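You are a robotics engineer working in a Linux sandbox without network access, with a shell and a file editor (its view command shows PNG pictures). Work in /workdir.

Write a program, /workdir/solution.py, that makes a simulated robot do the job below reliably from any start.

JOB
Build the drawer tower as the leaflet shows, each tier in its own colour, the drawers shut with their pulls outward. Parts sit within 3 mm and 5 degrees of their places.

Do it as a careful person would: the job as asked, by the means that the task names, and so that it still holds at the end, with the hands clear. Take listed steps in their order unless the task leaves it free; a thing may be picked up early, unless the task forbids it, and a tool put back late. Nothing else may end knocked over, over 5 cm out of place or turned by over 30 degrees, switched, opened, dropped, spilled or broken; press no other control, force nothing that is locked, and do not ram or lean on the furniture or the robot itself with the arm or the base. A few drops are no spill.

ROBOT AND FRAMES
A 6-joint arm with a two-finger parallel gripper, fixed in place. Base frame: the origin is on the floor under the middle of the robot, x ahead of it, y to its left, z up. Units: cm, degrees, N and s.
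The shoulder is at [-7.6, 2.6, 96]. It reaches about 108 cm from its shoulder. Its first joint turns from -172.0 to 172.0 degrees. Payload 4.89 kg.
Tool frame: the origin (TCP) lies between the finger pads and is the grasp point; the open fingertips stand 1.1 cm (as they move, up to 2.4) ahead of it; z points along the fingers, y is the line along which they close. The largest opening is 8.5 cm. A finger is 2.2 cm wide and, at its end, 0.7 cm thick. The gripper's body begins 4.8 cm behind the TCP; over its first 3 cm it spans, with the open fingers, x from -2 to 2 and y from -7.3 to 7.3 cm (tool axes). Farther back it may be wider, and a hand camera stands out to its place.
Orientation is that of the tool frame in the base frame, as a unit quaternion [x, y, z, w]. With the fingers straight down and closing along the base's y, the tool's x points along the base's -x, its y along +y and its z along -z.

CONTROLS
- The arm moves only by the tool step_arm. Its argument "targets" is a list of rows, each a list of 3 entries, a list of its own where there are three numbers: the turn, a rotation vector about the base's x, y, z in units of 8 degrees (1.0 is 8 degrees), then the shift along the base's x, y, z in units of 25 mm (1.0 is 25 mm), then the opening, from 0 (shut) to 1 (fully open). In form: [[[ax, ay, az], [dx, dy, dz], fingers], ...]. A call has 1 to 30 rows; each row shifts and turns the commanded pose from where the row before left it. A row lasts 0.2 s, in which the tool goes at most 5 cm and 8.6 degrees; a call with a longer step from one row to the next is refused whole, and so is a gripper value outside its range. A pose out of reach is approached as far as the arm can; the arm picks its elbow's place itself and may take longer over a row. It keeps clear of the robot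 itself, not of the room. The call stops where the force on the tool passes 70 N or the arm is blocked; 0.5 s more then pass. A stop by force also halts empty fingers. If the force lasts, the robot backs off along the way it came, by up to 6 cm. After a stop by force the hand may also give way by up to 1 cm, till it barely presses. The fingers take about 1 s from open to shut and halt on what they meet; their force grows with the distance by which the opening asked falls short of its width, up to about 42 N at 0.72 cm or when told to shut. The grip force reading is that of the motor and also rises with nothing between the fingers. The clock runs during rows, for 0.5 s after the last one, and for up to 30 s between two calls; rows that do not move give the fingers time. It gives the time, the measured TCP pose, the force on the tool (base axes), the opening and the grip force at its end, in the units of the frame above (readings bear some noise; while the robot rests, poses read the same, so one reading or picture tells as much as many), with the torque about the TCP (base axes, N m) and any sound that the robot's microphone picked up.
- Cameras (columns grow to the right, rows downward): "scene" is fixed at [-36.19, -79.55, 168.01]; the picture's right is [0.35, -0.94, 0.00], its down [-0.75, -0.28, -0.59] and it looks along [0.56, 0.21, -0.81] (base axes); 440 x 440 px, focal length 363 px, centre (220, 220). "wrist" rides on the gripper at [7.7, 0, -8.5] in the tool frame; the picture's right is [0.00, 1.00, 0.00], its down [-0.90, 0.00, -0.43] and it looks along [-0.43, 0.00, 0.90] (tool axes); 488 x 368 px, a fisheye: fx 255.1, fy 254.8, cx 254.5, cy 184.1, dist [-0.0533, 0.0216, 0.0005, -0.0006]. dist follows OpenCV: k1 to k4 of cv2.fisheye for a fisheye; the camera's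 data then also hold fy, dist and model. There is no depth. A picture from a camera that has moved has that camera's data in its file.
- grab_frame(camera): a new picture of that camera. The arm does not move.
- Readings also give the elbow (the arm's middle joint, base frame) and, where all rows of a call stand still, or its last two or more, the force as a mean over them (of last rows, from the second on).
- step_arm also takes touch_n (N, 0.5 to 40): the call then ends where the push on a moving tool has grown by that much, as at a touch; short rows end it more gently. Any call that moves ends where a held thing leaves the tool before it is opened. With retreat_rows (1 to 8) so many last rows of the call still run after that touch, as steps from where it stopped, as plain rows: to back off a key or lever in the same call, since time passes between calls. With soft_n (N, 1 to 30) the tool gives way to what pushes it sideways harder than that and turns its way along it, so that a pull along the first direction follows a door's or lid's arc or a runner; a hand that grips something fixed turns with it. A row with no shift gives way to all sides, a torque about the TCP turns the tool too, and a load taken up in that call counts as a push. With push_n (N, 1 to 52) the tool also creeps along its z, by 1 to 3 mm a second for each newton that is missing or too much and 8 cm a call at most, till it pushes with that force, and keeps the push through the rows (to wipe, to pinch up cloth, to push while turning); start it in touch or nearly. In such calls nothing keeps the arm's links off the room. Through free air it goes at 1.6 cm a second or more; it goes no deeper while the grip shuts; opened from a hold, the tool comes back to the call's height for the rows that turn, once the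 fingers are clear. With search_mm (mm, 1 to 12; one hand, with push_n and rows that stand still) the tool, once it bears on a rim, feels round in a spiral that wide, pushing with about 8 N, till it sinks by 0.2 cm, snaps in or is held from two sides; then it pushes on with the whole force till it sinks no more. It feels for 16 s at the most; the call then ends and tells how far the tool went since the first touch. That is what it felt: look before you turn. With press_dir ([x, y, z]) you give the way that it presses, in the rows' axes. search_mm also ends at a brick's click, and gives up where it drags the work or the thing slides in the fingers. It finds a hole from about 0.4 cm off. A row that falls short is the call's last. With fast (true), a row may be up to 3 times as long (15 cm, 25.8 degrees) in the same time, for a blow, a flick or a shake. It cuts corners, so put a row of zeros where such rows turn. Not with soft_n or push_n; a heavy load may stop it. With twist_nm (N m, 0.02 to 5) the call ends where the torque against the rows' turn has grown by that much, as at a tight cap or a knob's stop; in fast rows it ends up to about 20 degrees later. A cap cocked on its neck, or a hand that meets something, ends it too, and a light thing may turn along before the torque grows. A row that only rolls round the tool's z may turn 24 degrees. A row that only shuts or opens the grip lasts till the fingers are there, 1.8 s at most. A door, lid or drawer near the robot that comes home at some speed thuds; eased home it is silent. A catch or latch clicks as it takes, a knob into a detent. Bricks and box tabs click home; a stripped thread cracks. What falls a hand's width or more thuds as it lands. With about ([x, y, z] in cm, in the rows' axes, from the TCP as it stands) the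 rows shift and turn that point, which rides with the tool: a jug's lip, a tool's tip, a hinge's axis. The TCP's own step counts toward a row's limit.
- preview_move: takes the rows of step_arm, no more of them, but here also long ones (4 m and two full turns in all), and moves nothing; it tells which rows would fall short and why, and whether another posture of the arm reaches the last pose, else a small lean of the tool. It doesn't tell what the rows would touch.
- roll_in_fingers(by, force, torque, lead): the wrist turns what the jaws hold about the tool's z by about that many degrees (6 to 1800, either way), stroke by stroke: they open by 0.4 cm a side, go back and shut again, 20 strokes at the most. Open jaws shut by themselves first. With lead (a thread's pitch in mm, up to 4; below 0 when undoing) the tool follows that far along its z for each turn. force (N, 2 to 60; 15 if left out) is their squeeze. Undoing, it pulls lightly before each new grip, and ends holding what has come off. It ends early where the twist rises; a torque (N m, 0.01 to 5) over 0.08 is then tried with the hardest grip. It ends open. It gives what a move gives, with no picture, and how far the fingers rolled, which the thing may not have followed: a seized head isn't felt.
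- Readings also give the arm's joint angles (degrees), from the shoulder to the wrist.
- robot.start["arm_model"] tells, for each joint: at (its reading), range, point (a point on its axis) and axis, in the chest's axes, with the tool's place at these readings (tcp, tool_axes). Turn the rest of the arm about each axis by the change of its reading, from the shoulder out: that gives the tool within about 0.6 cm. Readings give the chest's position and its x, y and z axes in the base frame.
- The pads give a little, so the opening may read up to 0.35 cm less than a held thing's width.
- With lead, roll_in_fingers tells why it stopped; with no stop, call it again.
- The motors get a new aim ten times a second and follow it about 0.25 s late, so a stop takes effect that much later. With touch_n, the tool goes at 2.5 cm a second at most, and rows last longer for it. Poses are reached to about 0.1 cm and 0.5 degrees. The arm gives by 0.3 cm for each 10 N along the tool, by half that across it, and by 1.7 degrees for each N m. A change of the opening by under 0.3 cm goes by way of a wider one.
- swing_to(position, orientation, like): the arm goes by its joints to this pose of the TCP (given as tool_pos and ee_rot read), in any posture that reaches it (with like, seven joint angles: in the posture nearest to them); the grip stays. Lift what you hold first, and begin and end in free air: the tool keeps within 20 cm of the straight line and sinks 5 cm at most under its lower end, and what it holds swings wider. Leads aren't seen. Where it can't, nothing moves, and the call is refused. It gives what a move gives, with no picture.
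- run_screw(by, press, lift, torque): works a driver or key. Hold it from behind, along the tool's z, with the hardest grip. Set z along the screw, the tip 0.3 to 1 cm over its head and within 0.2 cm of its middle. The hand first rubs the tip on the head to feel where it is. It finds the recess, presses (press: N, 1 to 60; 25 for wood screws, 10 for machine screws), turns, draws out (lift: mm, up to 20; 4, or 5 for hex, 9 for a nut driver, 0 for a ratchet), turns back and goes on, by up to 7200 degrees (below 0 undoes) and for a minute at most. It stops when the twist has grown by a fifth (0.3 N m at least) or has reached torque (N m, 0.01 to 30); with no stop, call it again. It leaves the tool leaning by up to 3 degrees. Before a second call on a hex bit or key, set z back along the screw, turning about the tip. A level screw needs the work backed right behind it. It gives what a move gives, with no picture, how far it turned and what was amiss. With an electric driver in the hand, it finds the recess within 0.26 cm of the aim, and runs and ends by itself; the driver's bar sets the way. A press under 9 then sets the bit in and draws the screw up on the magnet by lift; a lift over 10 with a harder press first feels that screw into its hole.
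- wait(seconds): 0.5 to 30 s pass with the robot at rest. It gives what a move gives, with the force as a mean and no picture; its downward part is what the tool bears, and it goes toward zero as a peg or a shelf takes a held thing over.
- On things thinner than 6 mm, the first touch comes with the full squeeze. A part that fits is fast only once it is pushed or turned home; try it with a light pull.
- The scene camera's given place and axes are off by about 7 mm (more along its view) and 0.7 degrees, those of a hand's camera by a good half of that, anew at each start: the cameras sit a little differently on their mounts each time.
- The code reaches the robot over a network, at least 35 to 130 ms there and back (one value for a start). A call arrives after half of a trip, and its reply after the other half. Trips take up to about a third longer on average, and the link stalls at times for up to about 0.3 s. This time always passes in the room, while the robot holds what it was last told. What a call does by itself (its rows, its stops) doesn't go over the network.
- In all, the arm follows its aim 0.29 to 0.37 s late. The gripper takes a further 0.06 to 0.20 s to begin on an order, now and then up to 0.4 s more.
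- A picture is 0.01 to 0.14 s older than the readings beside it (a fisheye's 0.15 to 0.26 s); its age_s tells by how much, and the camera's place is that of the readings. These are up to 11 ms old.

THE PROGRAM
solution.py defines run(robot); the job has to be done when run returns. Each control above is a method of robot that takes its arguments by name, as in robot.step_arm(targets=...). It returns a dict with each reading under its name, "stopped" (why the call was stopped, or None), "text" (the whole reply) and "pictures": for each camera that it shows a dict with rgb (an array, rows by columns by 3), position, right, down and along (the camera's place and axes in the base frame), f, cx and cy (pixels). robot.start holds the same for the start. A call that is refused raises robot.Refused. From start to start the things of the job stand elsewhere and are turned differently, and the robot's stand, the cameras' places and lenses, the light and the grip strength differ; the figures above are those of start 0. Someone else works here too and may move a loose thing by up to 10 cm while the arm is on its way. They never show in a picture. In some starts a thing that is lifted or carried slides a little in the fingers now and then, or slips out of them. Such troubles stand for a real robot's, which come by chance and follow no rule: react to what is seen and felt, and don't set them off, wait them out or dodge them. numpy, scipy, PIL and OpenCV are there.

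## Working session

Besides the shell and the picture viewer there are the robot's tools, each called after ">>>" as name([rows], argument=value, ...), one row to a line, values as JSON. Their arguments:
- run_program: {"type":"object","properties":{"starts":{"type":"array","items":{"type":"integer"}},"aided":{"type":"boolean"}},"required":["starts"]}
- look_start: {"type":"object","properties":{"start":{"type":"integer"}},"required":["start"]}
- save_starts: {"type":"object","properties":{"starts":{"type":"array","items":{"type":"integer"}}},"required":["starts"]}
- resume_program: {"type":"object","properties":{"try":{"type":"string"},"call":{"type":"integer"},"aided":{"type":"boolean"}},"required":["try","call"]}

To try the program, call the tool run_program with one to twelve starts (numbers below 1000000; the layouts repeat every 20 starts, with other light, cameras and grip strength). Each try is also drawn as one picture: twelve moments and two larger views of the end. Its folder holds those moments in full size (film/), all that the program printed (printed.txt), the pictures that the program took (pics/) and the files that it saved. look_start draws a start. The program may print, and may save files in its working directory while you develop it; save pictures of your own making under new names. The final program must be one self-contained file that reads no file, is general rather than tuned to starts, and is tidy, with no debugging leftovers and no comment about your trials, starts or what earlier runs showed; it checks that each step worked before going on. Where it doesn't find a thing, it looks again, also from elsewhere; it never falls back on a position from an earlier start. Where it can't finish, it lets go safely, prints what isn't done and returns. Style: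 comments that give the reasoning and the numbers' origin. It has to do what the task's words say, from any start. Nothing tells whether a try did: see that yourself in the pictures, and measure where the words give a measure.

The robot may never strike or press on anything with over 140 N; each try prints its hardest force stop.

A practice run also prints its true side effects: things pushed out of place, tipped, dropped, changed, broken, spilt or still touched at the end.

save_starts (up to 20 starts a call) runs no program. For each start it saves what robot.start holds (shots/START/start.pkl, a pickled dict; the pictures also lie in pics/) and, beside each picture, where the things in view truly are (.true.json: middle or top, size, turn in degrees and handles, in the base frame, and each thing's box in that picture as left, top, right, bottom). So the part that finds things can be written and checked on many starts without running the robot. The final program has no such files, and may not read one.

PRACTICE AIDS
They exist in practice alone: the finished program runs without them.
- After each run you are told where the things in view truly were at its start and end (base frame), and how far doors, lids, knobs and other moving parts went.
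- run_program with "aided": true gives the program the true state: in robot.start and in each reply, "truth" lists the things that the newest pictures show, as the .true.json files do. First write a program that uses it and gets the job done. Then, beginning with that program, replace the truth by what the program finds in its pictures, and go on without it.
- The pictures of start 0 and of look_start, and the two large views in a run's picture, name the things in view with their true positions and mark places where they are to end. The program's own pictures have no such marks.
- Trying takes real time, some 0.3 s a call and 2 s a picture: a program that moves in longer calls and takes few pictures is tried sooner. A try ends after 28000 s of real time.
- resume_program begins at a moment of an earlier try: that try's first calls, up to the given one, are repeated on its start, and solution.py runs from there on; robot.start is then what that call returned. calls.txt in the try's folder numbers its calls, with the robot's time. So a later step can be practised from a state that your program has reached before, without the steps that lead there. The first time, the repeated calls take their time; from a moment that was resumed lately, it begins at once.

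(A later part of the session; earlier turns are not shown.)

```bash
cd /workdir && cat src/60_arm.py src/55_paths.py; cat dev/sum.py
```

```text
# ---------------------------------------------------------------------------
# Moving the arm.
# ---------------------------------------------------------------------------

class Arm:
    """Keeps the commanded pose (the rows are relative to it) and the last readings."""

    def __init__(self, robot):
        self.robot, self.kinematics, self.mount = robot, Kinematics(robot.start), np.eye(4)
        self.opening, self.offset = min(WIDEST, robot.start["finger_gap"]), np.zeros(3)
        self.holding = 0.0      # the width of what the fingers hold
        self.read(robot.start)
        self.aim = self.pose

    def read(self, reply):
        self.reply, self.gap = reply, reply["finger_gap"]
        self.stopped = reply["stopped"] or ("is out of reach" if "out of reach" in reply["text"] else None)
        self.pose = shift(*(reply["tool_pos"] + self.offset))
        self.pose[:3, :3] = Rotation.from_quat(reply["ee_rot"]).as_matrix()
        self.joints = np.delete(reply["joint angles"], 2)
        self.force = np.array(reply.get("mean force") or reply["force"])
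        if self.stopped:
            self.aim = self.pose
        log("  SOUND", reply["sound"]) if reply.get("sound") else None
        if self.holding and (self.gap < self.holding / 2 or "left the tool" in (self.stopped or "")):
            self.holding = 0.0
            log("  LOST", self.pose[:3, 3], self.gap, self.stopped)
            raise Trouble("a part slipped out of the fingers")

    def follow(self, poses, rest=0, **options):
        """One row to each pose, then `rest` rows standing still. False if the touch asked for ended them."""
        poses = [*poses, *[poses[-1] if poses else self.aim] * rest]
        for first in range(0, len(poses), 30):
            rows = []
            for pose in poses[first:first + 30]:
                step, self.aim = between(self.aim, pose), pose
                rows.append([list(step[3:] / 8), list(step[:3] / 2.5), self.opening / WIDEST])
            self.read(self.robot.step_arm(targets=rows, **options))
            if self.stopped and "as much as was asked" not in self.stopped:
                raise Trouble(f"the arm {self.stopped}")
            if self.stopped:
                return False
        return True

    def line(self, goal, stride=3.0, rest=0, **options):
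        """Straight to the goal, `stride` cm a row at most."""
        step = between(self.aim, goal)
        count = max(1, int(np.ceil(max(length(step[:3]) / stride, length(step[3:]) / 7))))
        return self.follow([blend(self.aim, goal, (i + 1) / count) for i in range(count)], rest, **options)

    def along(self, legs, rest=0):
        """Follow legs of closely spaced poses, speeding up and slowing down gently on each."""
        rows = [self.aim]
        for leg in legs:
            path = [rows[-1], *leg]
            steps = np.array([between(a, b) for a, b in zip(path, path[1:])])
            cost = np.maximum(np.linalg.norm(steps[:, :3], axis=1) / 4.2, np.linalg.norm(steps[:, 3:], axis=1) / 7.5)
            marks = np.r_[0, np.cumsum(cost + 1e-9)]
            pace = np.r_[0.3, 0.7, np.ones(max(0, int(np.ceil(marks[-1] - 2)))), 0.7, 0.3]
            index = np.interp(np.cumsum(pace) / pace.sum() * marks[-1], marks, range(len(path)))
            low = np.minimum(index.astype(int), len(path) - 2)
            rows += [blend(path[i], path[i + 1], at - i) for i, at in zip(low, index)]
        return self.follow(rows[1:], rest)

    def settle(self, goal, within=0.05, upright=0.25):
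        """The joints stick and slip by about 1 mm, so correct by the readings until the tool is there."""
        for _ in range(6):
            error = between(self.pose, goal)
            if length(error[:2]) < within and abs(error[2]) < upright and length(error[3:]) < 0.3:
                return
            self.line(nudged(self.aim, 0.8 * error), rest=1)

    def set_fingers(self, gap):
        self.opening, self.holding = float(np.clip(gap, 0, WIDEST)), 0.0
        self.follow([], 1)

    def look(self):
        picture = self.robot.grab_frame(camera="wrist")["pictures"]["wrist"]
        return View(picture, self.mount, self.pose, self.gap)

    def agree_with_camera(self, views):
        """The tool's readings are some 0.4 mm off the camera's; views with different headings tell how."""
        slopes = np.vstack([np.c_[view.tool[:2, :3], np.eye(2)] for view in views])
        gaps = np.concatenate([view.given[:2, 3] - view.tool[:2, 3] for view in views])
        self.offset[:2] = np.linalg.lstsq(slopes, gaps, rcond=None)[0][3:].clip(-0.15, 0.15)

    def overview(self):
        return View(self.robot.grab_frame(camera="scene")["pictures"]["scene"], np.eye(4))

    def unfold(self, bearing):
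        """From wherever the arm starts, bring it into the posture of Kinematics, high over the table's near edge."""
        goal = self.kinematics.joints(shift(*self.kinematics.spot(50, bearing, 106)) @ pointing(bearing))
        if self.joints[1] < -45:
            self.swing_over()
        self.along([[self.kinematics.tool(q) for q in np.linspace(self.joints, goal, 40)[1:]]], rest=1)

    def swing_over(self):
        """Bent over backward, the arm lies beside the robot's mast, which stands at (-8.5, -18).

        With the first joint at 10 degrees the mast is 15 cm off the arm's free side. There the upper arm
        rises with the hand hanging down. Short swings keep to that way.
        """
        corners = [self.joints, (10, *self.joints[1:5], 0), (10, -30, 80, 50, 90, 0), (10, 0, 95, 95, 90, 0)]
        for begin, end in zip(corners, corners[1:]):
            for q in np.linspace(begin, end, int(np.abs(np.subtract(end, begin))[:3].max() / 45) + 2)[1:]:
                pose = self.kinematics.tool(q)
                self.read(self.robot.swing_to(position=list(pose[:3, 3]), like=list(np.insert(q, 2, 0)),
                                              orientation=list(Rotation.from_matrix(pose[:3, :3]).as_quat())))
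                self.aim = self.pose
                log("swing", q, self.joints, self.stopped, self.reply["time"])
                if np.abs(self.joints - q).max() > 20:
                    raise Trouble("the arm did not swing over")
# ---------------------------------------------------------------------------
# Keeping clear.
# ---------------------------------------------------------------------------

def clearance(balls, parts, enough=3.0):
    """The least distance of the balls from the parts, told exactly only below `enough`."""
    least = enough
    low, high = (balls[:, :3] - balls[:, 3:]).min(0), (balls[:, :3] + balls[:, 3:]).max(0)
    for part in parts:
        corners = carry(part.pose, part.shape.corners)
        if max((corners.min(0) - high).max(), (low - corners.max(0)).max()) > least:
            continue
        local = carry(inverse(part.pose), balls[:, :3])
        near = box_distance(local, part.shape.outline) - balls[:, 3] < least
        if near.any():
            least = min(least, (box_distance(local[near], part.shape.boxes) - balls[near, 3]).min())
    return least


class Paths:
    """Plans the hand's ways among the things that are known to stand on the table."""

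    SHELF = 133.0       # a wall shelf with a lamp hangs over the table's back, from 133.5 up ...
    SHELF_FROM = 70.0   # ... and from 71 cm off the robot's hub on
    CRUISE = TABLE + 7.5    # clear of any loose part, wherever it may have been put

    def __init__(self, kinematics):
        self.kinematics = kinematics

    def room(self, tool, gap, things, load=None, joints=None, enough=3.0):
        """How far the arm, the hand and its load (balls in the tool frame) stay from everything."""
        joints = self.kinematics.joints(tool) if joints is None else joints
        if joints is None:
            return -np.inf
        links = self.kinematics.link_balls(joints)
        outward = np.linalg.norm(links[:, :2] - self.kinematics.hub[:2], axis=1)
        shelf = (np.maximum(self.SHELF_FROM - outward, self.SHELF - links[:, 2]) - links[:, 3]).min()
        hand = carry_balls(tool, hand_balls(round(gap, 1)))
        least = min(enough, shelf, (hand[:, 2] - hand[:, 3]).min() - TABLE, (links[:, 2] - links[:, 3]).min() - TABLE - 6)
        least = clearance(hand, things, clearance(links, things, least))
        return least if load is None else clearance(carry_balls(tool, load), things, least)

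    def lowest(self, tool, gap, load):
        balls = carry_balls(tool, np.vstack([hand_balls(round(gap, 1)), np.zeros((0, 4)) if load is None else load]))
        return (balls[:, 2] - balls[:, 3]).min()

    def through(self, corners):
        """Straight legs from corner to corner, with a pose every 1.5 cm."""
        return [[blend(a, b, share) for share in np.linspace(0, 1, int(length(between(a, b)[:3]) / 1.5) + 2)[1:]]
                for a, b in zip(corners, corners[1:]) if length(between(a, b)) > 0.01]

    def legs(self, begin, joints, end, gap, things, load=None):
        """Up, across by the joints, and down: the lowest such way that is clear. None if there is none.

        Far out the arm is stretched, under the shelf or beside the leaflet, so there it also draws back or aside.
        """
        def clear(poses, margin):
            return all(self.room(pose, gap, things, load, enough=margin) >= margin for pose in poses)

        def exits(pose, known=None):
            margin = min(0.5, self.room(pose, gap, things, load, known) - 0.1)
            inward = turn(z=self.kinematics.polar(pose[:3, 3])[1] + 180)
            for rise, back, aside in [*itertools.product((0, 2, 4, 7, 10, 14, 19, -9), (0, 8, 18), [0]),
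                                      *itertools.product((4, 7, 10), [4], (-5, 5))]:
                top = shift(*carry(inward, [back, aside, rise])) @ pose
                q = known if known is not None and rise + back == 0 else self.kinematics.joints(top)
                if q is not None and self.lowest(top, gap, load) >= self.CRUISE and self.room(top, gap, things, load, q, 1.0) >= 1.0:
                    lifted = shift(z=max(0, self.CRUISE - self.lowest(pose, gap, load))) @ pose
                    for corners in ([pose, lifted, top], [pose, top]) if back else ([pose, top],):
                        if clear(sum(self.through(corners), []), margin):
                            yield abs(rise) + 1.5 * back + 3 * abs(aside), corners, q
                            break

        if self.room(end, gap, things, load) < 0.2:
            return None
        pairs = sorted(itertools.product(exits(begin, joints), list(exits(end))), key=lambda p: p[0][0] + p[1][0])
        for (_, up, first), (_, down, last) in pairs:
            # At arm's length, a degree of the first joints is about 1.5 cm; the last one moves little.
            count = int((np.abs(last - first) * [1, 1, 1, 0.4, 0.4, 0.25]).max() / 1.2) + 2
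            shares = np.linspace(0, 1, count + 1)[1:]
            path = [first + (last - first) * share for share in shares]
            # The arm lags and sways in mid-way, so it gets more room there.
            margins = np.minimum(2.0, 0.9 + 0.4 * count * np.minimum(shares, 1 - shares))
            order = np.argsort(np.arange(count) % 5, kind="stable")
            if all(self.room(self.kinematics.tool(path[i]), gap, things, load, path[i], margins[i]) >= margins[i]
                   for i in order):
                return [*self.through(up), [self.kinematics.tool(q) for q in path], *self.through(down[::-1])]
        return None

    def route(self, begin, joints, end, gap, things, load=None):
        """The legs of the direct way or else of one by the robot's side, where there is height to pass the tower."""
        legs = self.legs(begin, joints, end, gap, things, load)
        if legs or self.room(end, gap, things, load) < 0.2:
            return legs

        def inward(pose):
            bearing = self.kinematics.polar(pose[:3, 3])[1]
            return [shift(*self.kinematics.spot(radius, bearing + aside, height)) @ pointing(bearing)
                    for aside, radius, height in itertools.product((0, 10), (48, 56), (104, 97, 91))]

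        first = next(filter(None, (self.legs(begin, joints, via, gap, things, load) for via in inward(begin))), None)
        via = next((via for via in inward(end) if self.legs(via, None, end, gap, things, load)), None)
        across = first and via is not None and self.legs(first[-1][-1], None, via, gap, things, load)
        return across and first + across + self.legs(via, None, end, gap, things, load) or None


# one line per start: what happened at each step
import sys,re,glob
for a in sys.argv[1:]:
  for d in sorted(glob.glob('/workdir/runs/%s*'%a)):
    out=d.split('/')[-1]+':'
    for l in open(d+'/log.txt'):
        w=l.split(); n=re.findall(r'-?\d+\.?\d*(?:e-?\d+)?',l)
        if not w: continue
        if w[0]=='STEP': out+=' |%s'%w[1]
        elif w[0]=='seat': out+=' S%.1f'%float(n[2])
        elif w[0]=='slid': out+=' D%.1f'%-float(n[1]) if abs(float(n[1])+8.3)>.2 else ''
        elif w[0]=='nudge': out+=' NUDGE'
        elif 'MOVED' in l: out+=' m'
        elif w[0]=='stood': out+=' sq'
        elif w[0] in('LOST','SOUND'): out+=' '+w[0]
        elif w[0]=='TROUBLE': out+=' T(%s)'%' '.join(w[1:-3])[:60]
    print(out)
```

```bash
cd /workdir && cp -r src old/src_064 && tail -c 300 solution.py
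```

```text
    global Builder
            Builder=real
            if os.path.basename(RESUME)[0]=='t':
                try: b.recover()
                except Trouble as t: print('recover:',t); log('TROUBLE in recover',t)
            return b
        Builder=once; _run(b.robot)
    else: _run(Counted(robot))
```

>>> run_program(starts=[1166,1167,1168,1169,1170,1171,1172,1173,1174,1175,1176,1177])

```text
start 1166: the program ran to its end; ended at 1085 s after 650 calls; force stops 0; side effects: none; picture: runs/064_start1166/film.png
truly, at the start (base frame, cm): tower base middle [36.5, -56.7, 77.8], turned -63.0 degrees; side panel middle [22.4, -87.5, 78.6], turned 135.0 degrees; side panel middle [19.9, -84.9, 78.6], turned 135.0 degrees; wide drawer middle [52.8, -45.7, 77.6], turned -47.0 degrees; divider middle [7.3, -72.3, 77.3], turned 135.0 degrees; divider middle [5.1, -70.2, 77.3], turned 135.0 degrees; deck middle [50.7, -24.2, 78.2], turned -47.0 degrees; side panel middle [17.3, -82.4, 78.6], turned 135.0 degrees; side panel middle [14.8, -79.8, 78.6], turned 135.0 degrees; small drawer middle [30.0, -77.2, 77.6], turned 135.0 degrees; small drawer middle [23.9, -71.1, 77.6], turned 135.0 degrees; deck middle [62.4, -36.8, 78.2], turned -47.0 degrees; side panel middle [12.2, -77.3, 78.6], turned 135.0 degrees; side panel middle [9.7, -74.7, 78.6], turned 135.0 degrees; small drawer middle [12.2, -61.5, 77.6], turned -111.0 degrees; small drawer middle [24.1, -46.1, 77.1], turned -158.0 degrees
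truly, at the end (base frame, cm): tower base middle [39.4, -57.0, 77.8], turned -149.0 degrees; side panel middle [33.8, -60.4, 78.3], turned -149.0 degrees; side panel middle [45.1, -53.7, 78.3], turned -149.0 degrees; wide drawer middle [39.0, -56.4, 78.1], turned -149.0 degrees; deck middle [39.4, -57.1, 83.3], turned -149.0 degrees; side panel middle [33.8, -60.5, 83.7], turned -149.0 degrees; side panel middle [45.1, -53.8, 83.7], turned -149.0 degrees; small drawer middle [41.8, -54.8, 83.5], turned -149.0 degrees; small drawer middle [36.4, -58.0, 83.5], turned -149.0 degrees; deck middle [39.5, -57.2, 88.7], turned -149.0 degrees; side panel middle [33.8, -60.5, 89.1], turned -149.0 degrees; side panel middle [45.1, -53.8, 89.1], turned -149.0 degrees; small drawer middle [36.3, -58.2, 88.9], turned -149.0 degrees; small drawer middle [41.8, -54.9, 88.9], turned -149.0 degrees; tower lid middle [39.4, -57.1, 92.6], turned -149.0 degrees; pen cup middle [37.7, -60.6, 95.3], turned -149.0 degrees
The tower is built and its drawers are shut.

start 1167: the program ran to its end; ended at 1077 s after 670 calls; force stops 0; side effects: none; picture: runs/064_start1167/film.png
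truly, at the start (base frame, cm): tower base middle [43.2, -51.1, 77.8], turned 132.0 degrees; side panel middle [25.9, -89.2, 78.6], turned 136.0 degrees; side panel middle [23.3, -86.7, 78.6], turned 136.0 degrees; wide drawer middle [64.1, -43.8, 77.6], turned -37.0 degrees; divider middle [10.5, -74.4, 77.3], turned 136.0 degrees; divider middle [8.3, -72.3, 77.3], turned 136.0 degrees; deck middle [58.2, -23.0, 78.2], turned -37.0 degrees; side panel middle [20.7, -84.2, 78.6], turned 136.0 degrees; side panel middle [18.1, -81.7, 78.6], turned 136.0 degrees; small drawer middle [50.4, -67.6, 77.1], turned 91.0 degrees; small drawer middle [31.7, -77.1, 77.6], turned 131.0 degrees; deck middle [72.0, -33.2, 78.2], turned -37.0 degrees; side panel middle [15.5, -79.3, 78.6], turned 136.0 degrees; side panel middle [12.9, -76.8, 78.6], turned 136.0 degrees; small drawer middle [20.9, -66.9, 77.6], turned 136.0 degrees; small drawer middle [14.7, -60.9, 77.6], turned 136.0 degrees
truly, at the end (base frame, cm): tower base middle [45.5, -51.3, 77.8], turned -142.0 degrees; side panel middle [40.3, -55.3, 78.3], turned -142.0 degrees; side panel middle [50.8, -47.3, 78.3], turned -142.0 degrees; wide drawer middle [44.9, -50.6, 78.1], turned -142.0 degrees; deck middle [45.6, -51.3, 83.3], turned -142.0 degrees; side panel middle [40.4, -55.4, 83.7], turned -142.0 degrees; side panel middle [50.7, -47.4, 83.7], turned -142.0 degrees; small drawer middle [47.5, -48.9, 83.5], turned -143.0 degrees; small drawer middle [42.6, -52.7, 83.5], turned -142.0 degrees; deck middle [45.6, -51.4, 88.7], turned -142.0 degrees; side panel middle [40.4, -55.4, 89.1], turned -142.0 degrees; side panel middle [50.7, -47.3, 89.1], turned -142.0 degrees; small drawer middle [42.6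, -52.7, 88.9], turned -142.0 degrees; small drawer middle [47.6, -48.8, 88.9], turned -142.0 degrees; tower lid middle [45.5, -51.3, 92.6], turned -142.0 degrees; pen cup middle [44.3, -55.0, 95.3], turned -142.0 degrees
The tower is built and its drawers are shut.

start 1168: the program ran to its end; ended at 1005 s after 608 calls; force stops 0; side effects: none; picture: runs/064_start1168/film.png
truly, at the start (base frame, cm): tower base middle [35.8, -55.9, 77.8], turned 152.0 degrees; side panel middle [20.6, -86.6, 78.6], turned 135.0 degrees; side panel middle [18.1, -84.1, 78.6], turned 135.0 degrees; wide drawer middle [54.6, -45.0, 77.6], turned -51.0 degrees; divider middle [5.4, -71.6, 77.3], turned 135.0 degrees; divider middle [3.3, -69.4, 77.3], turned 135.0 degrees; deck middle [54.1, -23.3, 78.2], turned -51.0 degrees; side panel middle [15.5, -81.5, 78.6], turned 135.0 degrees; side panel middle [13.0, -79.0, 78.6], turned 135.0 degrees; small drawer middle [23.3, -68.5, 77.6], turned 140.0 degrees; small drawer middle [36.6, -87.0, 77.1], turned 134.0 degrees; deck middle [64.9, -36.7, 78.2], turned -51.0 degrees; side panel middle [10.4, -76.5, 78.6], turned 135.0 degrees; side panel middle [7.8, -73.9, 78.6], turned 135.0 degrees; small drawer middle [16.0, -64.2, 77.6], turned 135.0 degrees; small drawer middle [9.8, -58.1, 77.6], turned 135.0 degrees
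truly, at the end (base frame, cm): tower base middle [39.2, -53.5, 77.8], turned -148.0 degrees; side panel middle [33.6, -57.0, 78.3], turned -148.0 degrees; side panel middle [44.8, -50.1, 78.3], turned -148.0 degrees; wide drawer middle [38.8, -52.8, 78.1], turned -148.0 degrees; deck middle [39.2, -53.6, 83.3], turned -148.0 degrees; side panel middle [33.6, -57.1, 83.7], turned -148.0 degrees; side panel middle [44.8, -50.2, 83.7], turned -149.0 degrees; small drawer middle [36.1, -54.7, 83.5], turned -148.0 degrees; small drawer middle [41.4, -51.3, 83.5], turned -148.0 degrees; deck middle [39.3, -53.7, 88.7], turned -148.0 degrees; side panel middle [33.6, -57.1, 89.1], turned -148.0 degrees; side panel middle [44.9, -50.3, 89.1], turned -149.0 degrees; small drawer middle [36.2, -54.6, 88.9], turned -149.0 degrees; small drawer middle [41.5, -51.4, 88.9], turned -149.0 degrees; tower lid middle [39.2, -53.6, 92.6], turned -149.0 degrees; pen cup middle [37.7, -57.1, 95.3], turned 121.0 degrees
The tower is built and its drawers are shut.

start 1169: the program ran to its end; ended at 1097 s after 679 calls; force stops 0; side effects: none; picture: runs/064_start1169/film.png
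truly, at the start (base frame, cm): tower base middle [42.5, -61.9, 77.8], turned -90.0 degrees; side panel middle [25.9, -91.0, 78.6], turned 135.0 degrees; side panel middle [23.4, -88.5, 78.6], turned 135.0 degrees; wide drawer middle [30.4, -50.3, 77.1], turned -134.0 degrees; divider middle [10.8, -75.9, 77.3], turned 135.0 degrees; divider middle [8.7, -73.8, 77.3], turned 135.0 degrees; deck middle [53.9, -27.1, 78.2], turned -48.0 degrees; side panel middle [20.8, -85.9, 78.6], turned 135.0 degrees; side panel middle [18.3, -83.4, 78.6], turned 135.0 degrees; small drawer middle [44.4, -95.7, 77.1], turned 27.0 degrees; small drawer middle [27.5, -74.6, 77.6], turned 135.0 degrees; deck middle [57.0, -45.9, 78.2], turned -132.0 degrees; side panel middle [15.8, -80.8, 78.6], turned 135.0 degrees; side panel middle [13.2, -78.3, 78.6], turned 135.0 degrees; small drawer middle [21.4, -68.6, 77.6], turned 135.0 degrees; small drawer middle [15.3, -62.5, 77.6], turned 135.0 degrees
truly, at the end (base frame, cm): tower base middle [42.4, -58.8, 77.8], turned -148.0 degrees; side panel middle [36.9, -62.4, 78.3], turned -148.0 degrees; side panel middle [48.0, -55.4, 78.3], turned -148.0 degrees; wide drawer middle [42.0, -58.1, 78.1], turned -148.0 degrees; deck middle [42.4, -59.0, 83.3], turned -148.0 degrees; side panel middle [36.9, -62.5, 83.7], turned -147.0 degrees; side panel middle [47.9, -55.4, 83.7], turned -147.0 degrees; small drawer middle [39.3, -60.0, 83.5], turned -147.0 degrees; small drawer middle [44.6, -56.6, 83.5], turned -147.0 degrees; deck middle [42.4, -59.0, 88.7], turned -147.0 degrees; side panel middle [36.8, -62.6, 89.1], turned -147.0 degrees; side panel middle [47.8, -55.5, 89.1], turned -147.0 degrees; small drawer middle [39.2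, -60.1, 88.9], turned -147.0 degrees; small drawer middle [44.6, -56.6, 88.9], turned -147.0 degrees; tower lid middle [42.3, -59.0, 92.6], turned -147.0 degrees; pen cup middle [40.8, -62.5, 95.3], turned 123.0 degrees
The tower is built and its drawers are shut.

start 1170: the program ran to its end; ended at 1104 s after 641 calls; force stops 0; side effects: none; picture: runs/064_start1170/film.png
truly, at the start (base frame, cm): tower base middle [64.8, -13.8, 77.8], turned 135.0 degrees; side panel middle [71.2, -51.0, 78.6], turned 173.0 degrees; side panel middle [67.6, -50.5, 78.6], turned 173.0 degrees; wide drawer middle [66.4, 9.6, 77.6], turned 3.0 degrees; divider middle [49.9, -48.4, 77.3], turned 173.0 degrees; divider middle [47.0, -48.0, 77.3], turned 173.0 degrees; deck middle [48.5, 21.7, 78.2], turned 3.0 degrees; side panel middle [64.0, -50.1, 78.6], turned 173.0 degrees; side panel middle [60.5, -49.7, 78.6], turned 173.0 degrees; small drawer middle [70.8, -38.2, 77.6], turned 173.0 degrees; small drawer middle [62.3, -37.1, 77.6], turned 173.0 degrees; deck middle [65.7, 22.7, 78.2], turned 3.0 degrees; side panel middle [56.9, -49.2, 78.6], turned 173.0 degrees; side panel middle [53.3, -48.8, 78.6], turned 173.0 degrees; small drawer middle [46.4, -16.6, 77.1], turned -41.0 degrees; small drawer middle [45.2, -35.1, 77.6], turned 173.0 degrees
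truly, at the end (base frame, cm): tower base middle [66.3, -12.4, 77.8], turned -102.0 degrees; side panel middle [64.9, -18.8, 78.3], turned -102.0 degrees; side panel middle [67.7, -6.0, 78.3], turned -102.0 degrees; wide drawer middle [65.5, -12.3, 78.1], turned -102.0 degrees; deck middle [66.4, -12.4, 83.3], turned -102.0 degrees; side panel middle [65.0, -18.9, 83.7], turned -102.0 degrees; side panel middle [67.8, -6.1, 83.7], turned -102.0 degrees; small drawer middle [65.0, -15.3, 83.5], turned -102.0 degrees; small drawer middle [66.3, -9.3, 83.5], turned -102.0 degrees; deck middle [66.4, -12.5, 88.7], turned -102.0 degrees; side panel middle [65.1, -18.9, 89.1], turned -102.0 degrees; side panel middle [67.8, -6.1, 89.1], turned -102.0 degrees; small drawer middle [66.4, -9.3, 88.9], turned -102.0 degrees; small drawer middle [65.0, -15.4, 88.9], turned -102.0 degrees; tower lid middle [66.4, -12.5, 92.6], turned -102.0 degrees; pen cup middle [67.8, -16.0, 95.3], turned -13.0 degrees
The tower is built and its drawers are shut.

start 1171: the program ran to its end; ended at 1227 s after 699 calls; force stops 0; side effects: none; picture: runs/064_start1171/film.png
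truly, at the start (base frame, cm): tower base middle [39.5, -54.1, 77.8], turned -118.0 degrees; side panel middle [21.6, -87.7, 78.6], turned 136.0 degrees; side panel middle [18.9, -85.2, 78.6], turned 136.0 degrees; wide drawer middle [29.8, -37.9, 77.1], turned -141.0 degrees; divider middle [6.0, -73.0, 77.3], turned 136.0 degrees; divider middle [3.9, -70.9, 77.3], turned 136.0 degrees; deck middle [54.9, -21.5, 78.2], turned -44.0 degrees; side panel middle [16.3, -82.8, 78.6], turned 136.0 degrees; side panel middle [13.7, -80.3, 78.6], turned 136.0 degrees; small drawer middle [28.9, -77.3, 77.6], turned 136.0 degrees; small drawer middle [22.7, -71.3, 77.6], turned 136.0 degrees; deck middle [67.4, -33.4, 78.2], turned -44.0 degrees; side panel middle [11.1, -77.8, 78.6], turned 136.0 degrees; side panel middle [8.5, -75.3, 78.6], turned 136.0 degrees; small drawer middle [21.7, -49.6, 77.1], turned 55.0 degrees; small drawer middle [10.2, -59.5, 77.6], turned 136.0 degrees
truly, at the end (base frame, cm): tower base middle [40.1, -53.1, 77.8], turned -147.0 degrees; side panel middle [34.6, -56.8, 78.3], turned -147.0 degrees; side panel middle [45.5, -49.6, 78.3], turned -147.0 degrees; wide drawer middle [39.6, -52.5, 78.1], turned -147.0 degrees; deck middle [40.1, -53.2, 83.3], turned -147.0 degrees; side panel middle [34.7, -56.9, 83.7], turned -146.0 degrees; side panel middle [45.6, -49.6, 83.7], turned -147.0 degrees; small drawer middle [37.1, -54.3, 83.5], turned -147.0 degrees; small drawer middle [42.3, -50.8, 83.5], turned -147.0 degrees; deck middle [40.2, -53.2, 88.7], turned -146.0 degrees; side panel middle [34.7, -56.8, 89.1], turned -146.0 degrees; side panel middle [45.6, -49.6, 89.1], turned -146.0 degrees; small drawer middle [37.1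, -54.4, 88.9], turned -146.0 degrees; small drawer middle [42.4, -50.8, 88.9], turned -146.0 degrees; tower lid middle [40.2, -53.1, 92.6], turned -146.0 degrees; pen cup middle [38.6, -56.8, 95.3], turned -56.0 degrees
Trouble: a part slipped out of the fingers.
Trouble: the yellow divider cannot be reached.
Trouble: a part slipped out of the fingers.
The tower is built and its drawers are shut.

start 1172: the program ran to its end; ended at 1086 s after 646 calls; force stops 0; side effects: none; picture: runs/064_start1172/film.png
truly, at the start (base frame, cm): tower base middle [46.6, -62.6, 77.8], turned -132.0 degrees; side panel middle [29.5, -87.5, 78.6], turned 135.0 degrees; side panel middle [26.9, -84.9, 78.6], turned 135.0 degrees; wide drawer middle [63.2, -43.6, 77.6], turned -50.0 degrees; divider middle [14.4, -72.3, 77.3], turned 135.0 degrees; divider middle [12.2, -70.2, 77.3], turned 135.0 degrees; deck middle [62.1, -22.0, 78.2], turned -50.0 degrees; side panel middle [24.4, -82.4, 78.6], turned 135.0 degrees; side panel middle [21.8, -79.8, 78.6], turned 135.0 degrees; small drawer middle [37.1, -77.2, 77.6], turned 135.0 degrees; small drawer middle [29.2, -70.1, 77.6], turned -125.0 degrees; deck middle [73.3, -35.1, 78.2], turned -50.0 degrees; side panel middle [19.3, -77.3, 78.6], turned 135.0 degrees; side panel middle [16.8, -74.7, 78.6], turned 135.0 degrees; small drawer middle [18.7, -62.4, 77.6], turned -126.0 degrees; small drawer middle [29.8, -46.3, 77.1], turned 178.0 degrees
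truly, at the end (base frame, cm): tower base middle [45.8, -48.9, 77.8], turned -141.0 degrees; side panel middle [40.7, -53.2, 78.3], turned -141.0 degrees; side panel middle [50.9, -44.8, 78.3], turned -141.0 degrees; wide drawer middle [45.3, -48.4, 78.1], turned -141.0 degrees; deck middle [45.8, -49.0, 83.3], turned -141.0 degrees; side panel middle [40.8, -53.2, 83.7], turned -140.0 degrees; side panel middle [51.0, -44.9, 83.7], turned -141.0 degrees; small drawer middle [42.9, -50.4, 83.5], turned -141.0 degrees; small drawer middle [47.8, -46.4, 83.5], turned -141.0 degrees; deck middle [45.8, -49.0, 88.7], turned -141.0 degrees; side panel middle [40.7, -53.1, 89.1], turned -140.0 degrees; side panel middle [50.8, -44.8, 89.1], turned -141.0 degrees; small drawer middle [42.9, -50.4, 88.9], turned -141.0 degrees; small drawer middle [47.7, -46.4, 88.9], turned -141.0 degrees; tower lid middle [45.7, -49.0, 92.6], turned -141.0 degrees; pen cup middle [44.4, -52.6, 95.3], turned 129.0 degrees
The tower is built and its drawers are shut.

start 1173: the program ran to its end; ended at 1026 s after 632 calls; force stops 0; side effects: none; picture: runs/064_start1173/film.png
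truly, at the start (base frame, cm): tower base middle [42.5, -61.3, 77.8], turned 93.0 degrees; side panel middle [25.9, -89.4, 78.6], turned 135.0 degrees; side panel middle [23.3, -86.9, 78.6], turned 135.0 degrees; wide drawer middle [59.3, -48.3, 77.6], turned -45.0 degrees; divider middle [10.6, -74.4, 77.3], turned 135.0 degrees; divider middle [8.5, -72.3, 77.3], turned 135.0 degrees; deck middle [56.3, -26.9, 78.2], turned -45.0 degrees; side panel middle [20.8, -84.3, 78.6], turned 135.0 degrees; side panel middle [18.2, -81.8, 78.6], turned 135.0 degrees; small drawer middle [33.4, -79.0, 77.6], turned 135.0 degrees; small drawer middle [26.5, -48.7, 77.1], turned -72.0 degrees; deck middle [68.6, -38.9, 78.2], turned -45.0 degrees; side panel middle [15.6, -79.3, 78.6], turned 135.0 degrees; side panel middle [13.1, -76.8, 78.6], turned 135.0 degrees; small drawer middle [21.1, -67.0, 77.6], turned 135.0 degrees; small drawer middle [15.0, -60.9, 77.6], turned 135.0 degrees
truly, at the end (base frame, cm): tower base middle [45.4, -58.7, 77.8], turned -146.0 degrees; side panel middle [40.0, -62.4, 78.3], turned -146.0 degrees; side panel middle [50.8, -55.0, 78.3], turned -146.0 degrees; wide drawer middle [44.9, -58.1, 78.1], turned -146.0 degrees; deck middle [45.4, -58.7, 83.3], turned -145.0 degrees; side panel middle [40.0, -62.5, 83.7], turned -145.0 degrees; side panel middle [50.8, -55.0, 83.7], turned -146.0 degrees; small drawer middle [42.4, -59.9, 83.5], turned -146.0 degrees; small drawer middle [47.6, -56.3, 83.5], turned -145.0 degrees; deck middle [45.4, -58.8, 88.7], turned -145.0 degrees; side panel middle [40.0, -62.5, 89.1], turned -145.0 degrees; side panel middle [50.8, -55.0, 89.1], turned -145.0 degrees; small drawer middle [42.4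, -59.9, 88.9], turned -146.0 degrees; small drawer middle [47.5, -56.4, 88.9], turned -146.0 degrees; tower lid middle [45.4, -58.8, 92.6], turned -145.0 degrees; pen cup middle [43.9, -62.3, 95.3], turned 35.0 degrees
The tower is built and its drawers are shut.

start 1174: the program ran to its end; ended at 1072 s after 606 calls; force stops 0; side effects: none; picture: runs/064_start1174/film.png
truly, at the start (base frame, cm): tower base middle [40.4, -53.1, 77.8], turned 108.0 degrees; side panel middle [24.8, -83.4, 78.6], turned 136.0 degrees; side panel middle [22.3, -80.9, 78.6], turned 136.0 degrees; wide drawer middle [59.9, -42.4, 77.6], turned -49.0 degrees; divider middle [9.5, -68.6, 77.3], turned 136.0 degrees; divider middle [7.3, -66.5, 77.3], turned 136.0 degrees; deck middle [58.6, -20.8, 78.2], turned -49.0 degrees; side panel middle [19.7, -78.4, 78.6], turned 136.0 degrees; side panel middle [17.1, -75.9, 78.6], turned 136.0 degrees; small drawer middle [32.3, -73.0, 77.6], turned 136.0 degrees; small drawer middle [29.0, -41.1, 77.1], turned -112.0 degrees; deck middle [69.9, -33.8, 78.2], turned -49.0 degrees; side panel middle [14.5, -73.4, 78.6], turned 136.0 degrees; side panel middle [11.9, -70.9, 78.6], turned 136.0 degrees; small drawer middle [19.9, -61.1, 77.6], turned 136.0 degrees; small drawer middle [13.7, -55.1, 77.6], turned 136.0 degrees
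truly, at the end (base frame, cm): tower base middle [45.3, -51.4, 77.8], turned -142.0 degrees; side panel middle [40.1, -55.5, 78.3], turned -142.0 degrees; side panel middle [50.4, -47.4, 78.3], turned -142.0 degrees; wide drawer middle [44.7, -50.9, 78.1], turned -142.0 degrees; deck middle [45.2, -51.5, 83.3], turned -142.0 degrees; side panel middle [40.0, -55.5, 83.7], turned -142.0 degrees; side panel middle [50.4, -47.5, 83.7], turned -142.0 degrees; small drawer middle [42.3, -52.8, 83.5], turned -141.0 degrees; small drawer middle [47.1, -49.0, 83.5], turned -142.0 degrees; deck middle [45.2, -51.5, 88.7], turned -142.0 degrees; side panel middle [40.0, -55.5, 89.1], turned -142.0 degrees; side panel middle [50.3, -47.4, 89.1], turned -142.0 degrees; small drawer middle [42.2, -52.8, 88.9], turned -142.0 degrees; small drawer middle [47.1, -49.0, 88.9], turned -142.0 degrees; tower lid middle [45.1, -51.4, 92.6], turned -142.0 degrees; pen cup middle [43.8, -55.1, 95.3], turned -142.0 degrees
The tower is built and its drawers are shut.

start 1175: the program ran to its end; ended at 1122 s after 671 calls; force stops 0; side effects: none; picture: runs/064_start1175/film.png
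truly, at the start (base frame, cm): tower base middle [45.1, -67.2, 77.8], turned 58.0 degrees; side panel middle [26.5, -96.1, 78.6], turned 131.0 degrees; side panel middle [24.1, -93.4, 78.6], turned 131.0 degrees; wide drawer middle [59.7, -52.4, 77.6], turned -45.0 degrees; divider middle [12.5, -79.9, 77.3], turned 131.0 degrees; divider middle [10.6, -77.7, 77.3], turned 131.0 degrees; deck middle [56.9, -30.9, 78.2], turned -45.0 degrees; side panel middle [21.8, -90.7, 78.6], turned 131.0 degrees; side panel middle [19.4, -88.0, 78.6], turned 131.0 degrees; small drawer middle [34.0, -84.0, 77.6], turned 67.0 degrees; small drawer middle [26.7, -61.5, 77.1], turned -143.0 degrees; deck middle [69.0, -43.2, 78.2], turned -45.0 degrees; side panel middle [17.1, -85.2, 78.6], turned 131.0 degrees; side panel middle [14.7, -82.5, 78.6], turned 131.0 degrees; small drawer middle [23.6, -73.4, 77.6], turned 131.0 degrees; small drawer middle [33.5, -49.1, 77.1], turned 166.0 degrees
truly, at the end (base frame, cm): tower base middle [47.9, -65.8, 77.8], turned -148.0 degrees; side panel middle [42.3, -69.4, 78.3], turned -148.0 degrees; side panel middle [53.4, -62.4, 78.3], turned -148.0 degrees; wide drawer middle [47.4, -65.3, 78.1], turned -148.0 degrees; deck middle [47.9, -65.9, 83.3], turned -148.0 degrees; side panel middle [42.4, -69.5, 83.7], turned -148.0 degrees; side panel middle [53.5, -62.5, 83.7], turned -148.0 degrees; small drawer middle [44.8, -67.0, 83.5], turned -148.0 degrees; small drawer middle [50.1, -63.7, 83.5], turned -148.0 degrees; deck middle [47.9, -65.9, 88.7], turned -148.0 degrees; side panel middle [42.4, -69.4, 89.1], turned -148.0 degrees; side panel middle [53.4, -62.4, 89.1], turned -147.0 degrees; small drawer middle [44.9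, -66.9, 88.9], turned -148.0 degrees; small drawer middle [50.1, -63.5, 88.9], turned -148.0 degrees; tower lid middle [47.9, -65.9, 92.6], turned -148.0 degrees; pen cup middle [46.3, -69.3, 95.3], turned -58.0 degrees
The tower is built and its drawers are shut.

start 1176: the program ran to its end; ended at 1253 s after 730 calls; force stops 0; side effects: none; picture: runs/064_start1176/film.png
truly, at the start (base frame, cm): tower base middle [35.6, -57.3, 77.8], turned -8.0 degrees; side panel middle [26.0, -91.0, 78.6], turned 135.0 degrees; side panel middle [23.4, -88.5, 78.6], turned 135.0 degrees; wide drawer middle [61.0, -48.2, 77.6], turned -47.0 degrees; divider middle [10.8, -75.9, 77.3], turned 135.0 degrees; divider middle [8.7, -73.8, 77.3], turned 135.0 degrees; deck middle [58.8, -26.7, 78.2], turned -47.0 degrees; side panel middle [20.9, -85.9, 78.6], turned 135.0 degrees; side panel middle [18.3, -83.4, 78.6], turned 135.0 degrees; small drawer middle [52.9, -64.8, 77.1], turned -79.0 degrees; small drawer middle [27.5, -74.6, 77.6], turned 135.0 degrees; deck middle [70.6, -39.2, 78.2], turned -47.0 degrees; side panel middle [15.8, -80.8, 78.6], turned 135.0 degrees; side panel middle [13.2, -78.3, 78.6], turned 135.0 degrees; small drawer middle [21.4, -68.6, 77.6], turned 135.0 degrees; small drawer middle [15.3, -62.5, 77.6], turned 135.0 degrees
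truly, at the end (base frame, cm): tower base middle [33.9, -55.0, 77.8], turned -153.0 degrees; side panel middle [28.1, -58.0, 78.3], turned -153.0 degrees; side panel middle [39.8, -52.0, 78.3], turned -153.0 degrees; wide drawer middle [33.5, -54.3, 78.1], turned -153.0 degrees; deck middle [34.0, -55.0, 83.3], turned -153.0 degrees; side panel middle [28.2, -58.0, 83.7], turned -152.0 degrees; side panel middle [39.8, -52.0, 83.7], turned -153.0 degrees; small drawer middle [30.8, -55.7, 83.5], turned -152.0 degrees; small drawer middle [36.4, -52.9, 83.5], turned -153.0 degrees; deck middle [34.0, -55.0, 88.7], turned -153.0 degrees; side panel middle [28.2, -58.0, 89.1], turned -153.0 degrees; side panel middle [39.9, -52.0, 89.1], turned -153.0 degrees; small drawer middle [30.9, -55.7, 88.9], turned -153.0 degrees; small drawer middle [36.4, -52.9, 88.9], turned -152.0 degrees; tower lid middle [34.0, -55.0, 92.6], turned -153.0 degrees; pen cup middle [32.1, -58.4, 95.3], turned 27.0 degrees
Trouble: the fingers did not close on the white small drawer.
The tower is built and its drawers are shut.

start 1177: the program ran to its end; ended at 1351 s after 773 calls; force stops 0; side effects: none; picture: runs/064_start1177/film.png
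truly, at the start (base frame, cm): tower base middle [47.1, -67.0, 77.8], turned 111.0 degrees; side panel middle [29.5, -94.5, 78.6], turned 135.0 degrees; side panel middle [26.9, -92.0, 78.6], turned 135.0 degrees; wide drawer middle [58.8, -51.0, 77.6], turned -35.0 degrees; divider middle [14.4, -79.4, 77.3], turned 135.0 degrees; divider middle [12.2, -77.3, 77.3], turned 135.0 degrees; deck middle [57.0, -31.1, 78.2], turned -45.0 degrees; side panel middle [24.4, -89.4, 78.6], turned 135.0 degrees; side panel middle [21.8, -86.9, 78.6], turned 135.0 degrees; small drawer middle [33.9, -81.9, 77.6], turned 61.0 degrees; small drawer middle [26.4, -57.5, 77.1], turned 28.0 degrees; deck middle [69.1, -43.4, 78.2], turned -45.0 degrees; side panel middle [19.3, -84.4, 78.6], turned 135.0 degrees; side panel middle [16.8, -81.8, 78.6], turned 135.0 degrees; small drawer middle [24.9, -72.1, 77.6], turned 135.0 degrees; small drawer middle [18.8, -66.0, 77.6], turned 135.0 degrees
truly, at the end (base frame, cm): tower base middle [39.9, -55.0, 77.8], turned -148.0 degrees; side panel middle [34.4, -58.5, 78.3], turned -148.0 degrees; side panel middle [45.5, -51.6, 78.3], turned -148.0 degrees; wide drawer middle [39.5, -54.3, 78.1], turned -148.0 degrees; deck middle [40.0, -55.1, 83.3], turned -148.0 degrees; side panel middle [45.5, -51.6, 83.7], turned -148.0 degrees; side panel middle [34.4, -58.6, 83.7], turned -148.0 degrees; small drawer middle [42.2, -52.8, 83.5], turned -148.0 degrees; small drawer middle [36.9, -56.1, 83.5], turned -148.0 degrees; deck middle [40.0, -55.1, 88.7], turned -148.0 degrees; side panel middle [34.4, -58.5, 89.1], turned -148.0 degrees; side panel middle [45.5, -51.5, 89.1], turned -149.0 degrees; small drawer middle [36.9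, -56.1, 88.9], turned -148.0 degrees; small drawer middle [42.2, -52.7, 88.9], turned -148.0 degrees; tower lid middle [39.9, -55.0, 92.6], turned -148.0 degrees; pen cup middle [38.5, -58.4, 95.3], turned 122.0 degrees
Trouble: no white side was found.
Trouble: no white side was found.
Trouble: the white side does not stand as it was last seen.
The tower is built and its drawers are shut.
```

```bash
cd /workdir && python dev/sum.py 064 | sed 's/ S-\?0\.[012]//g' | cut -c1-420; grep -E "lean|trued" runs/064*/log.txt | cut -c6-120
```

```text
064_start1166: |0 |1 |2 |3 |4 |5 m |6 |7 |8 |9 |10 |11 |12 |13 D9.3 D3.2 |14 |14 D9.1 D3.3 |15 D9.2 D4.0 |16 D9.3 D3.8 |17
064_start1167: |0 |1 S0.5 S0.7 S0.6 sq S0.5 |2 |3 NUDGE |4 |5 |6 |7 |8 |9 S0.7 |10 |11 |12 |13 m m D9.1 D3.2 |14 D9.2 D3.4 |15 D9.2 D9.0 D3.9 |16 D9.3 D3.8 |17
064_start1168: |0 |1 |2 |3 |4 |5 |6 |7 |8 |9 S0.5 |10 |11 |12 |13 m D9.3 D3.2 |14 |14 m D9.2 D3.4 |15 m D9.1 D3.7 |16 D9.2 D3.8 |17 NUDGE
064_start1169: |0 |1 m m sq m |2 |3 |4 |5 |6 |7 m sq m |8 m m sq m |9 |10 |11 |12 |13 m |13 D9.2 D8.9 D3.3 |14 |14 D9.2 D3.4 |15 D9.3 D3.8 |16 D9.2 D3.8 |17
064_start1170: |0 |1 m m sq |2 m sq m |3 |4 |5 |6 m |7 S0.8 |8 m m sq |9 m |10 |11 S0.8 |12 |13 D9.2 D3.3 |14 D9.4 D9.2 D3.3 |15 m D9.3 D3.7 |16 D9.2 D3.8 |17
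064_start1171: |0 |1 |2 m sq |3 |4 m |5 LOST T(a part slipped out of the fingers) T(the yellow divider cannot be reached) |6 |7 |8 |9 |10 |11 |12 |13 m D9.2 D3.4 |14 m D9.3 D3.4 |15 D9.2 D3.7 |16 LOST T(a part slipped out of the fingers) |16 D9.2 D3.8 |17
064_start1172: |0 |1 |2 m sq |3 S0.4 |4 |5 NUDGE |6 m |7 m |8 |9 m |10 |11 S0.5 S0.7 |12 |13 D9.3 D3.3 |14 m D9.3 D3.3 |15 m m D9.3 D3.8 |16 m D9.3 D3.7 |17
064_start1173: |0 |1 |2 |3 |4 |5 |6 |7 |8 |9 |10 |11 |12 |13 D9.3 D3.4 |14 |14 D9.2 D3.3 |15 m D9.3 D3.8 |16 D9.3 D3.8 |17
064_start1174: |0 |1 |2 |3 |4 |5 |6 |7 |8 |9 |10 S0.7 |11 |12 |13 D9.1 D3.3 |14 D9.2 D3.3 |15 D9.1 D3.7 |16 D9.2 D3.4 |17
064_start1175: |0 |1 |2 m sq |3 |4 |5 |6 |7 m m sq |8 |9 m |10 |11 |12 m |13 D9.3 D3.4 |14 |14 D9.2 D3.2 |15 D9.2 D3.6 |16 D9.5 D9.3 D3.7 |17
064_start1176: |0 |1 m sq |2 S0.5 |3 |4 m m |5 m |6 |7 |8 S0.7 S0.7 sq S0.8 S0.7 |9 m |10 |11 |12 |13 D9.3 D3.2 |14 T(the fingers did not close on the white small drawer) D9.6 m D9.3 D8.9 D2.8 |15 |15 D9.3 D3.7 |16 m |16 D9.3 D3.8 |17
064_start1177: T(no white side was found) |0 |1 m sq |2 S0.5 |3 |4 |5 |6 |7 |8 T(no white side was found) T(the white side does not stand as it was last seen) S0.5 |9 |10 |11 |12 m |13 |13 D9.1 D3.3 |14 |14 D9.3 D3.3 |15 D9.2 D3.8 |16 m D9.2 D3.7 |17
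064_start1166/log.txt:  lean 118 [ 0.02  0.29 16.2  -0.    0.    0.25]
064_start1166/log.txt:  trued 0.29 [ 0.27 -0.11  0.45]
064_start1166/log.txt:  lean 120 [-0.    0.11 16.2   0.    0.   -0.06]
064_start1167/log.txt:  lean 114 [ 0.02  0.21 16.2  -0.   -0.    0.2 ]
064_start1167/log.txt:  trued 0.3 [ 0.36 -0.49  0.21]
064_start1167/log.txt:  lean 116 [ 0.02  0.   16.2  -0.   -0.    0.41]
064_start1168/log.txt:  lean 117 [-0.02  0.09 16.2   0.   -0.   -0.33]
064_start1169/log.txt:  lean 126 [ 0.11  0.03 16.2  -0.    0.    0.48]
064_start1170/log.txt:  lean 116 [ 0.06  0.12 16.2  -0.    0.   -0.11]
064_start1171/log.txt:  lean 144 [-0.07  0.17 16.2  -0.    0.    0.63]
064_start1171/log.txt:  trued 0.27 [ 0.57 -0.84  0.45]
064_start1171/log.txt:  lean 146 [-0.07  0.   16.2  -0.    0.    0.18]
064_start1172/log.txt:  lean 114 [ 0.04  0.27 16.2  -0.    0.   -0.07]
064_start1172/log.txt:  trued 0.29 [ 0.54 -0.35  0.87]
064_start1172/log.txt:  lean 116 [ 0.01  0.   16.2  -0.    0.   -0.03]
064_start1173/log.txt:  lean 117 [ 0.    0.08 16.2  -0.    0.    0.23]
064_start1174/log.txt:  lean 113 [ 0.09  0.29 16.2  -0.    0.   -0.03]
064_start1174/log.txt:  trued 0.29 [ 0.15 -0.69  0.22]
064_start1174/log.txt:  lean 115 [ 0.09 -0.04 16.2  -0.    0.    0.02]
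064_start1175/log.txt:  lean 120 [-0.02  0.15 16.2  -0.    0.   -0.02]
064_start1175/log.txt:  trued 0.27 [ 0.2  -0.14  0.01]
064_start1175/log.txt:  lean 122 [-0.02  0.02 16.2  -0.    0.    0.26]
064_start1176/log.txt:  lean 136 [-0.07  0.08 16.2  -0.    0.    0.1 ]
064_start1177/log.txt:  lean 177 [-0.06  0.25 16.2  -0.    0.   -0.06]
064_start1177/log.txt:  trued 0.28 [-0.01 -0.27  0.28]
064_start1177/log.txt:  lean 179 [-0.08 -0.03 16.2  -0.    0.   -0.09]
```

```bash
cd /workdir && grep -nE "LOST|TROUBLE|guess|around|search|STEP [4-6]" runs/064_start1171/log.txt | cut -c1-150 | head -40; echo; grep -nE "TROUBLE|guess|around|search|STEP [0-8]|refit.*white side" runs/064_start1177/log.txt | cut -c1-150 | head -50
```

```text
6:search: lacking []
90:STEP 4 ('divider', 'yellow') 286.5 call 159
103:STEP 5 ('divider', 'yellow') 327.5 call 186
107:  LOST [  2.21 -72.7   84.8 ] 0.02 stopped in row 7: the held thing left the tool; the commanded pose is now the measured one
108:TROUBLE a part slipped out of the fingers call 198 347.9
117:  guess white side [ 13.69 -80.26  78.59] 0 0.52 15.5
118:  guess white side [  5.68 -73.59  78.59] 0 0.4 -1.1
119:  guess white side [  2.82 -71.28  78.59] 0 0.49 2.8
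120:  guess white side [ 17.71 -56.79  79.95] 90 0.63 2.1
121:  guess white side [  9.78 -53.94  79.95] 90 0.47 0.5
122:  guess white side [ 17.38 -82.    80.45] 90 0.44 -0.1
123:  guess white side [ 16.41 -57.68  79.96] 91 0.7 5.4
124:  guess white side [ 18.12 -71.38  80.08] 97 0.54 3.7
125:  guess white side [ 19.36 -88.38  75.94] 90 0.53 2.4
126:  guess white side [ 19.65 -88.42  76.12] 92 0.67 9.2
127:  guess yellow divider [  3.78 -70.97  77.34] 0 0.93 4.8
128:around [  2.21 -72.7   77.  ] 3 lacking [('side', 'white')]
135:  guess white side [ 13.71 -80.24  78.6 ] 0 0.79 11.5
136:  guess white side [  5.46 -71.96  78.59] 0 0.48 2.3
137:  guess white side [ 15.85 -86.3   80.45] 90 0.42 -1.0
138:  guess white side [ 19.79 -88.55  75.93] 90 0.45 0.4
139:  guess white side [ 31.22 -74.15  75.96] 89 0.65 4.2
140:around [ 21.57 -87.67  77.  ] 3 lacking []
141:search: lacking []
149:  guess yellow divider [  3.89 -70.85  77.34] 0 0.95 5.0
150:around [  3.66 -70.79  77.  ] 3 lacking []
151:TROUBLE the yellow divider cannot be reached call 222 404.1
162:around [  4.96 -72.04  77.  ] 3 lacking []
163:search: lacking []
176:STEP 6 ('deck', 'white') 466.2 call 259
320:  LOST [ 19.83 -51.02  88.05] 0.0 stopped in row 9: the held thing left the tool; the commanded pose is now the measured one
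321:TROUBLE a part slipped out of the fingers call 574 995.9
324:  guess blue small drawer [ 18.66 -51.19  77.09] 0 0.87 20.4
325:  guess blue small drawer [ 18.67 -51.19  77.09] 0 0.88 20.7
326:  guess blue small drawer [ 18.26 -49.8   80.82] 90 0.46 0.4
327:  guess blue small drawer [ 18.36 -51.21  77.56] 102 0.61 5.4
328:  guess blue small drawer [ 17.93 -50.34  77.86] 90 0.59 5.1
329:  guess blue small drawer [ 18.56 -50.43  77.86] 90 0.63 6.6
330:  guess blue small drawer [ 18.24 -50.43  78.58] 87 0.56 3.3
331:  guess blue small drawer [ 18.66 -51.31  77.34] 175 0.93 14.5

11:  refit 16 white side 0.92 0.0 [ 0.06  0.02 -0.   -0.   -0.   -0.04]
16:around [ 29.45 -94.37  77.  ] 3 lacking [('divider', 'yellow')]
23:  refit 17 white side 0.91 0.0 [ 0.    0.01  0.   -0.   -0.   -0.08]
27:  refit 17 white side 0.51 0.0 [-0.01 -0.02 -0.   -0.   -0.    0.03]
28:around [ 18.56 -83.57  77.  ] 3 lacking [('divider', 'yellow')]
41:  refit 24 white side 0.65 0.0 [-0.04  0.02  0.   -0.   -0.    0.18]
43:  refit 24 white side 0.5 0.0 [-0.78  0.18 -0.    0.    0.    1.8 ]
44:search: lacking [('side', 'white')]
45:TROUBLE no white side was found call 57 142.7
56:  refit 43 white side 0.92 0.0 [ 0.05  0.   -0.   -0.   -0.   -0.34]
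61:around [ 29.44 -94.41  77.  ] 3 lacking [('divider', 'yellow')]
68:  refit 44 white side 0.92 0.0 [-0.04 -0.04  0.   -0.   -0.   -0.13]
72:  refit 44 white side 0.55 0.0 [-0.02 -0.05 -0.01 -0.   -0.   -0.04]
73:around [ 18.56 -83.57  77.  ] 3 lacking [('divider', 'yellow')]
86:  refit 51 white side 0.53 0.0 [-0.02 -0.02 -0.   -0.    0.   -0.05]
88:  refit 51 white side 0.53 0.0 [-0.61  0.59 -0.01 -0.    0.   -0.69]
89:search: lacking [('side', 'white')]
90:STEP 0 ('base', 'pink') 269.3 call 111
121:STEP 1 ('side', 'pink') 308.9 call 133
136:STEP 2 ('side', 'pink') 363.9 call 168
150:STEP 3 ('wide drawer', 'pink') 415.2 call 202
169:STEP 4 ('divider', 'yellow') 459.9 call 233
182:STEP 5 ('divider', 'yellow') 502.5 call 263
195:STEP 6 ('deck', 'white') 542.1 call 289
211:STEP 7 ('side', 'white') 587.0 call 320
213:  refit 92 white side 0.9 0.0 [ 0.07  0.    0.   -0.   -0.    0.01]
222:STEP 8 ('side', 'white') 623.4 call 343
223:TROUBLE no white side was found call 343 623.4
228:  guess white side [ 21.85 -86.81  78.59] 0 0.59 12.7
229:  guess white side [ 28.   -92.36  78.59] 0 0.67 7.9
230:  guess white side [ 28.9  -95.23  78.59] 0 0.45 0.2
231:  guess white side [ 28.25 -54.25  79.83] 90 0.56 2.0
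232:around [ 45.3  -51.24  77.  ] 3 lacking []
233:search: lacking []
235:  refit 101 white side 0.18 0.0 [-0.83  0.12  0.    0.    0.   -0.93]
236:TROUBLE the white side does not stand as it was last seen call 356 650.7
242:  refit 106 white side 0.34 0.0 [-0.12 -1.08 -0.    0.   -0.    1.14]
243:  guess white side [ 21.88 -86.8   78.59] 0 0.85 16.0
244:  guess white side [ 15.07 -79.08  78.59] 0 0.49 1.3
245:  guess white side [ 15.21 -72.95  79.95] 90 0.55 1.4
246:  guess white side [ 11.95 -77.52  75.94] 90 0.62 4.2
247:  guess white side [ 13.29 -79.67  76.56] 91 0.69 4.4
248:  guess white side [ 27.96 -94.54  75.93] 90 0.44 -0.2
249:around [ 29.05 -91.63  77.  ] 3 lacking []
250:search: lacking []
252:  refit 107 white side 0.85 0.0 [ 0.03 -0.01  0.    0.   -0.   -0.01]
278:STEP 10 ('side', 'blue') 760.6 call 423
289:STEP 11 ('side', 'blue') 801.7 call 450
300:STEP 12 ('top', 'blue') 841.1 call 475
316:STEP 13 ('small drawer', 'white') 891.0 call 509
```

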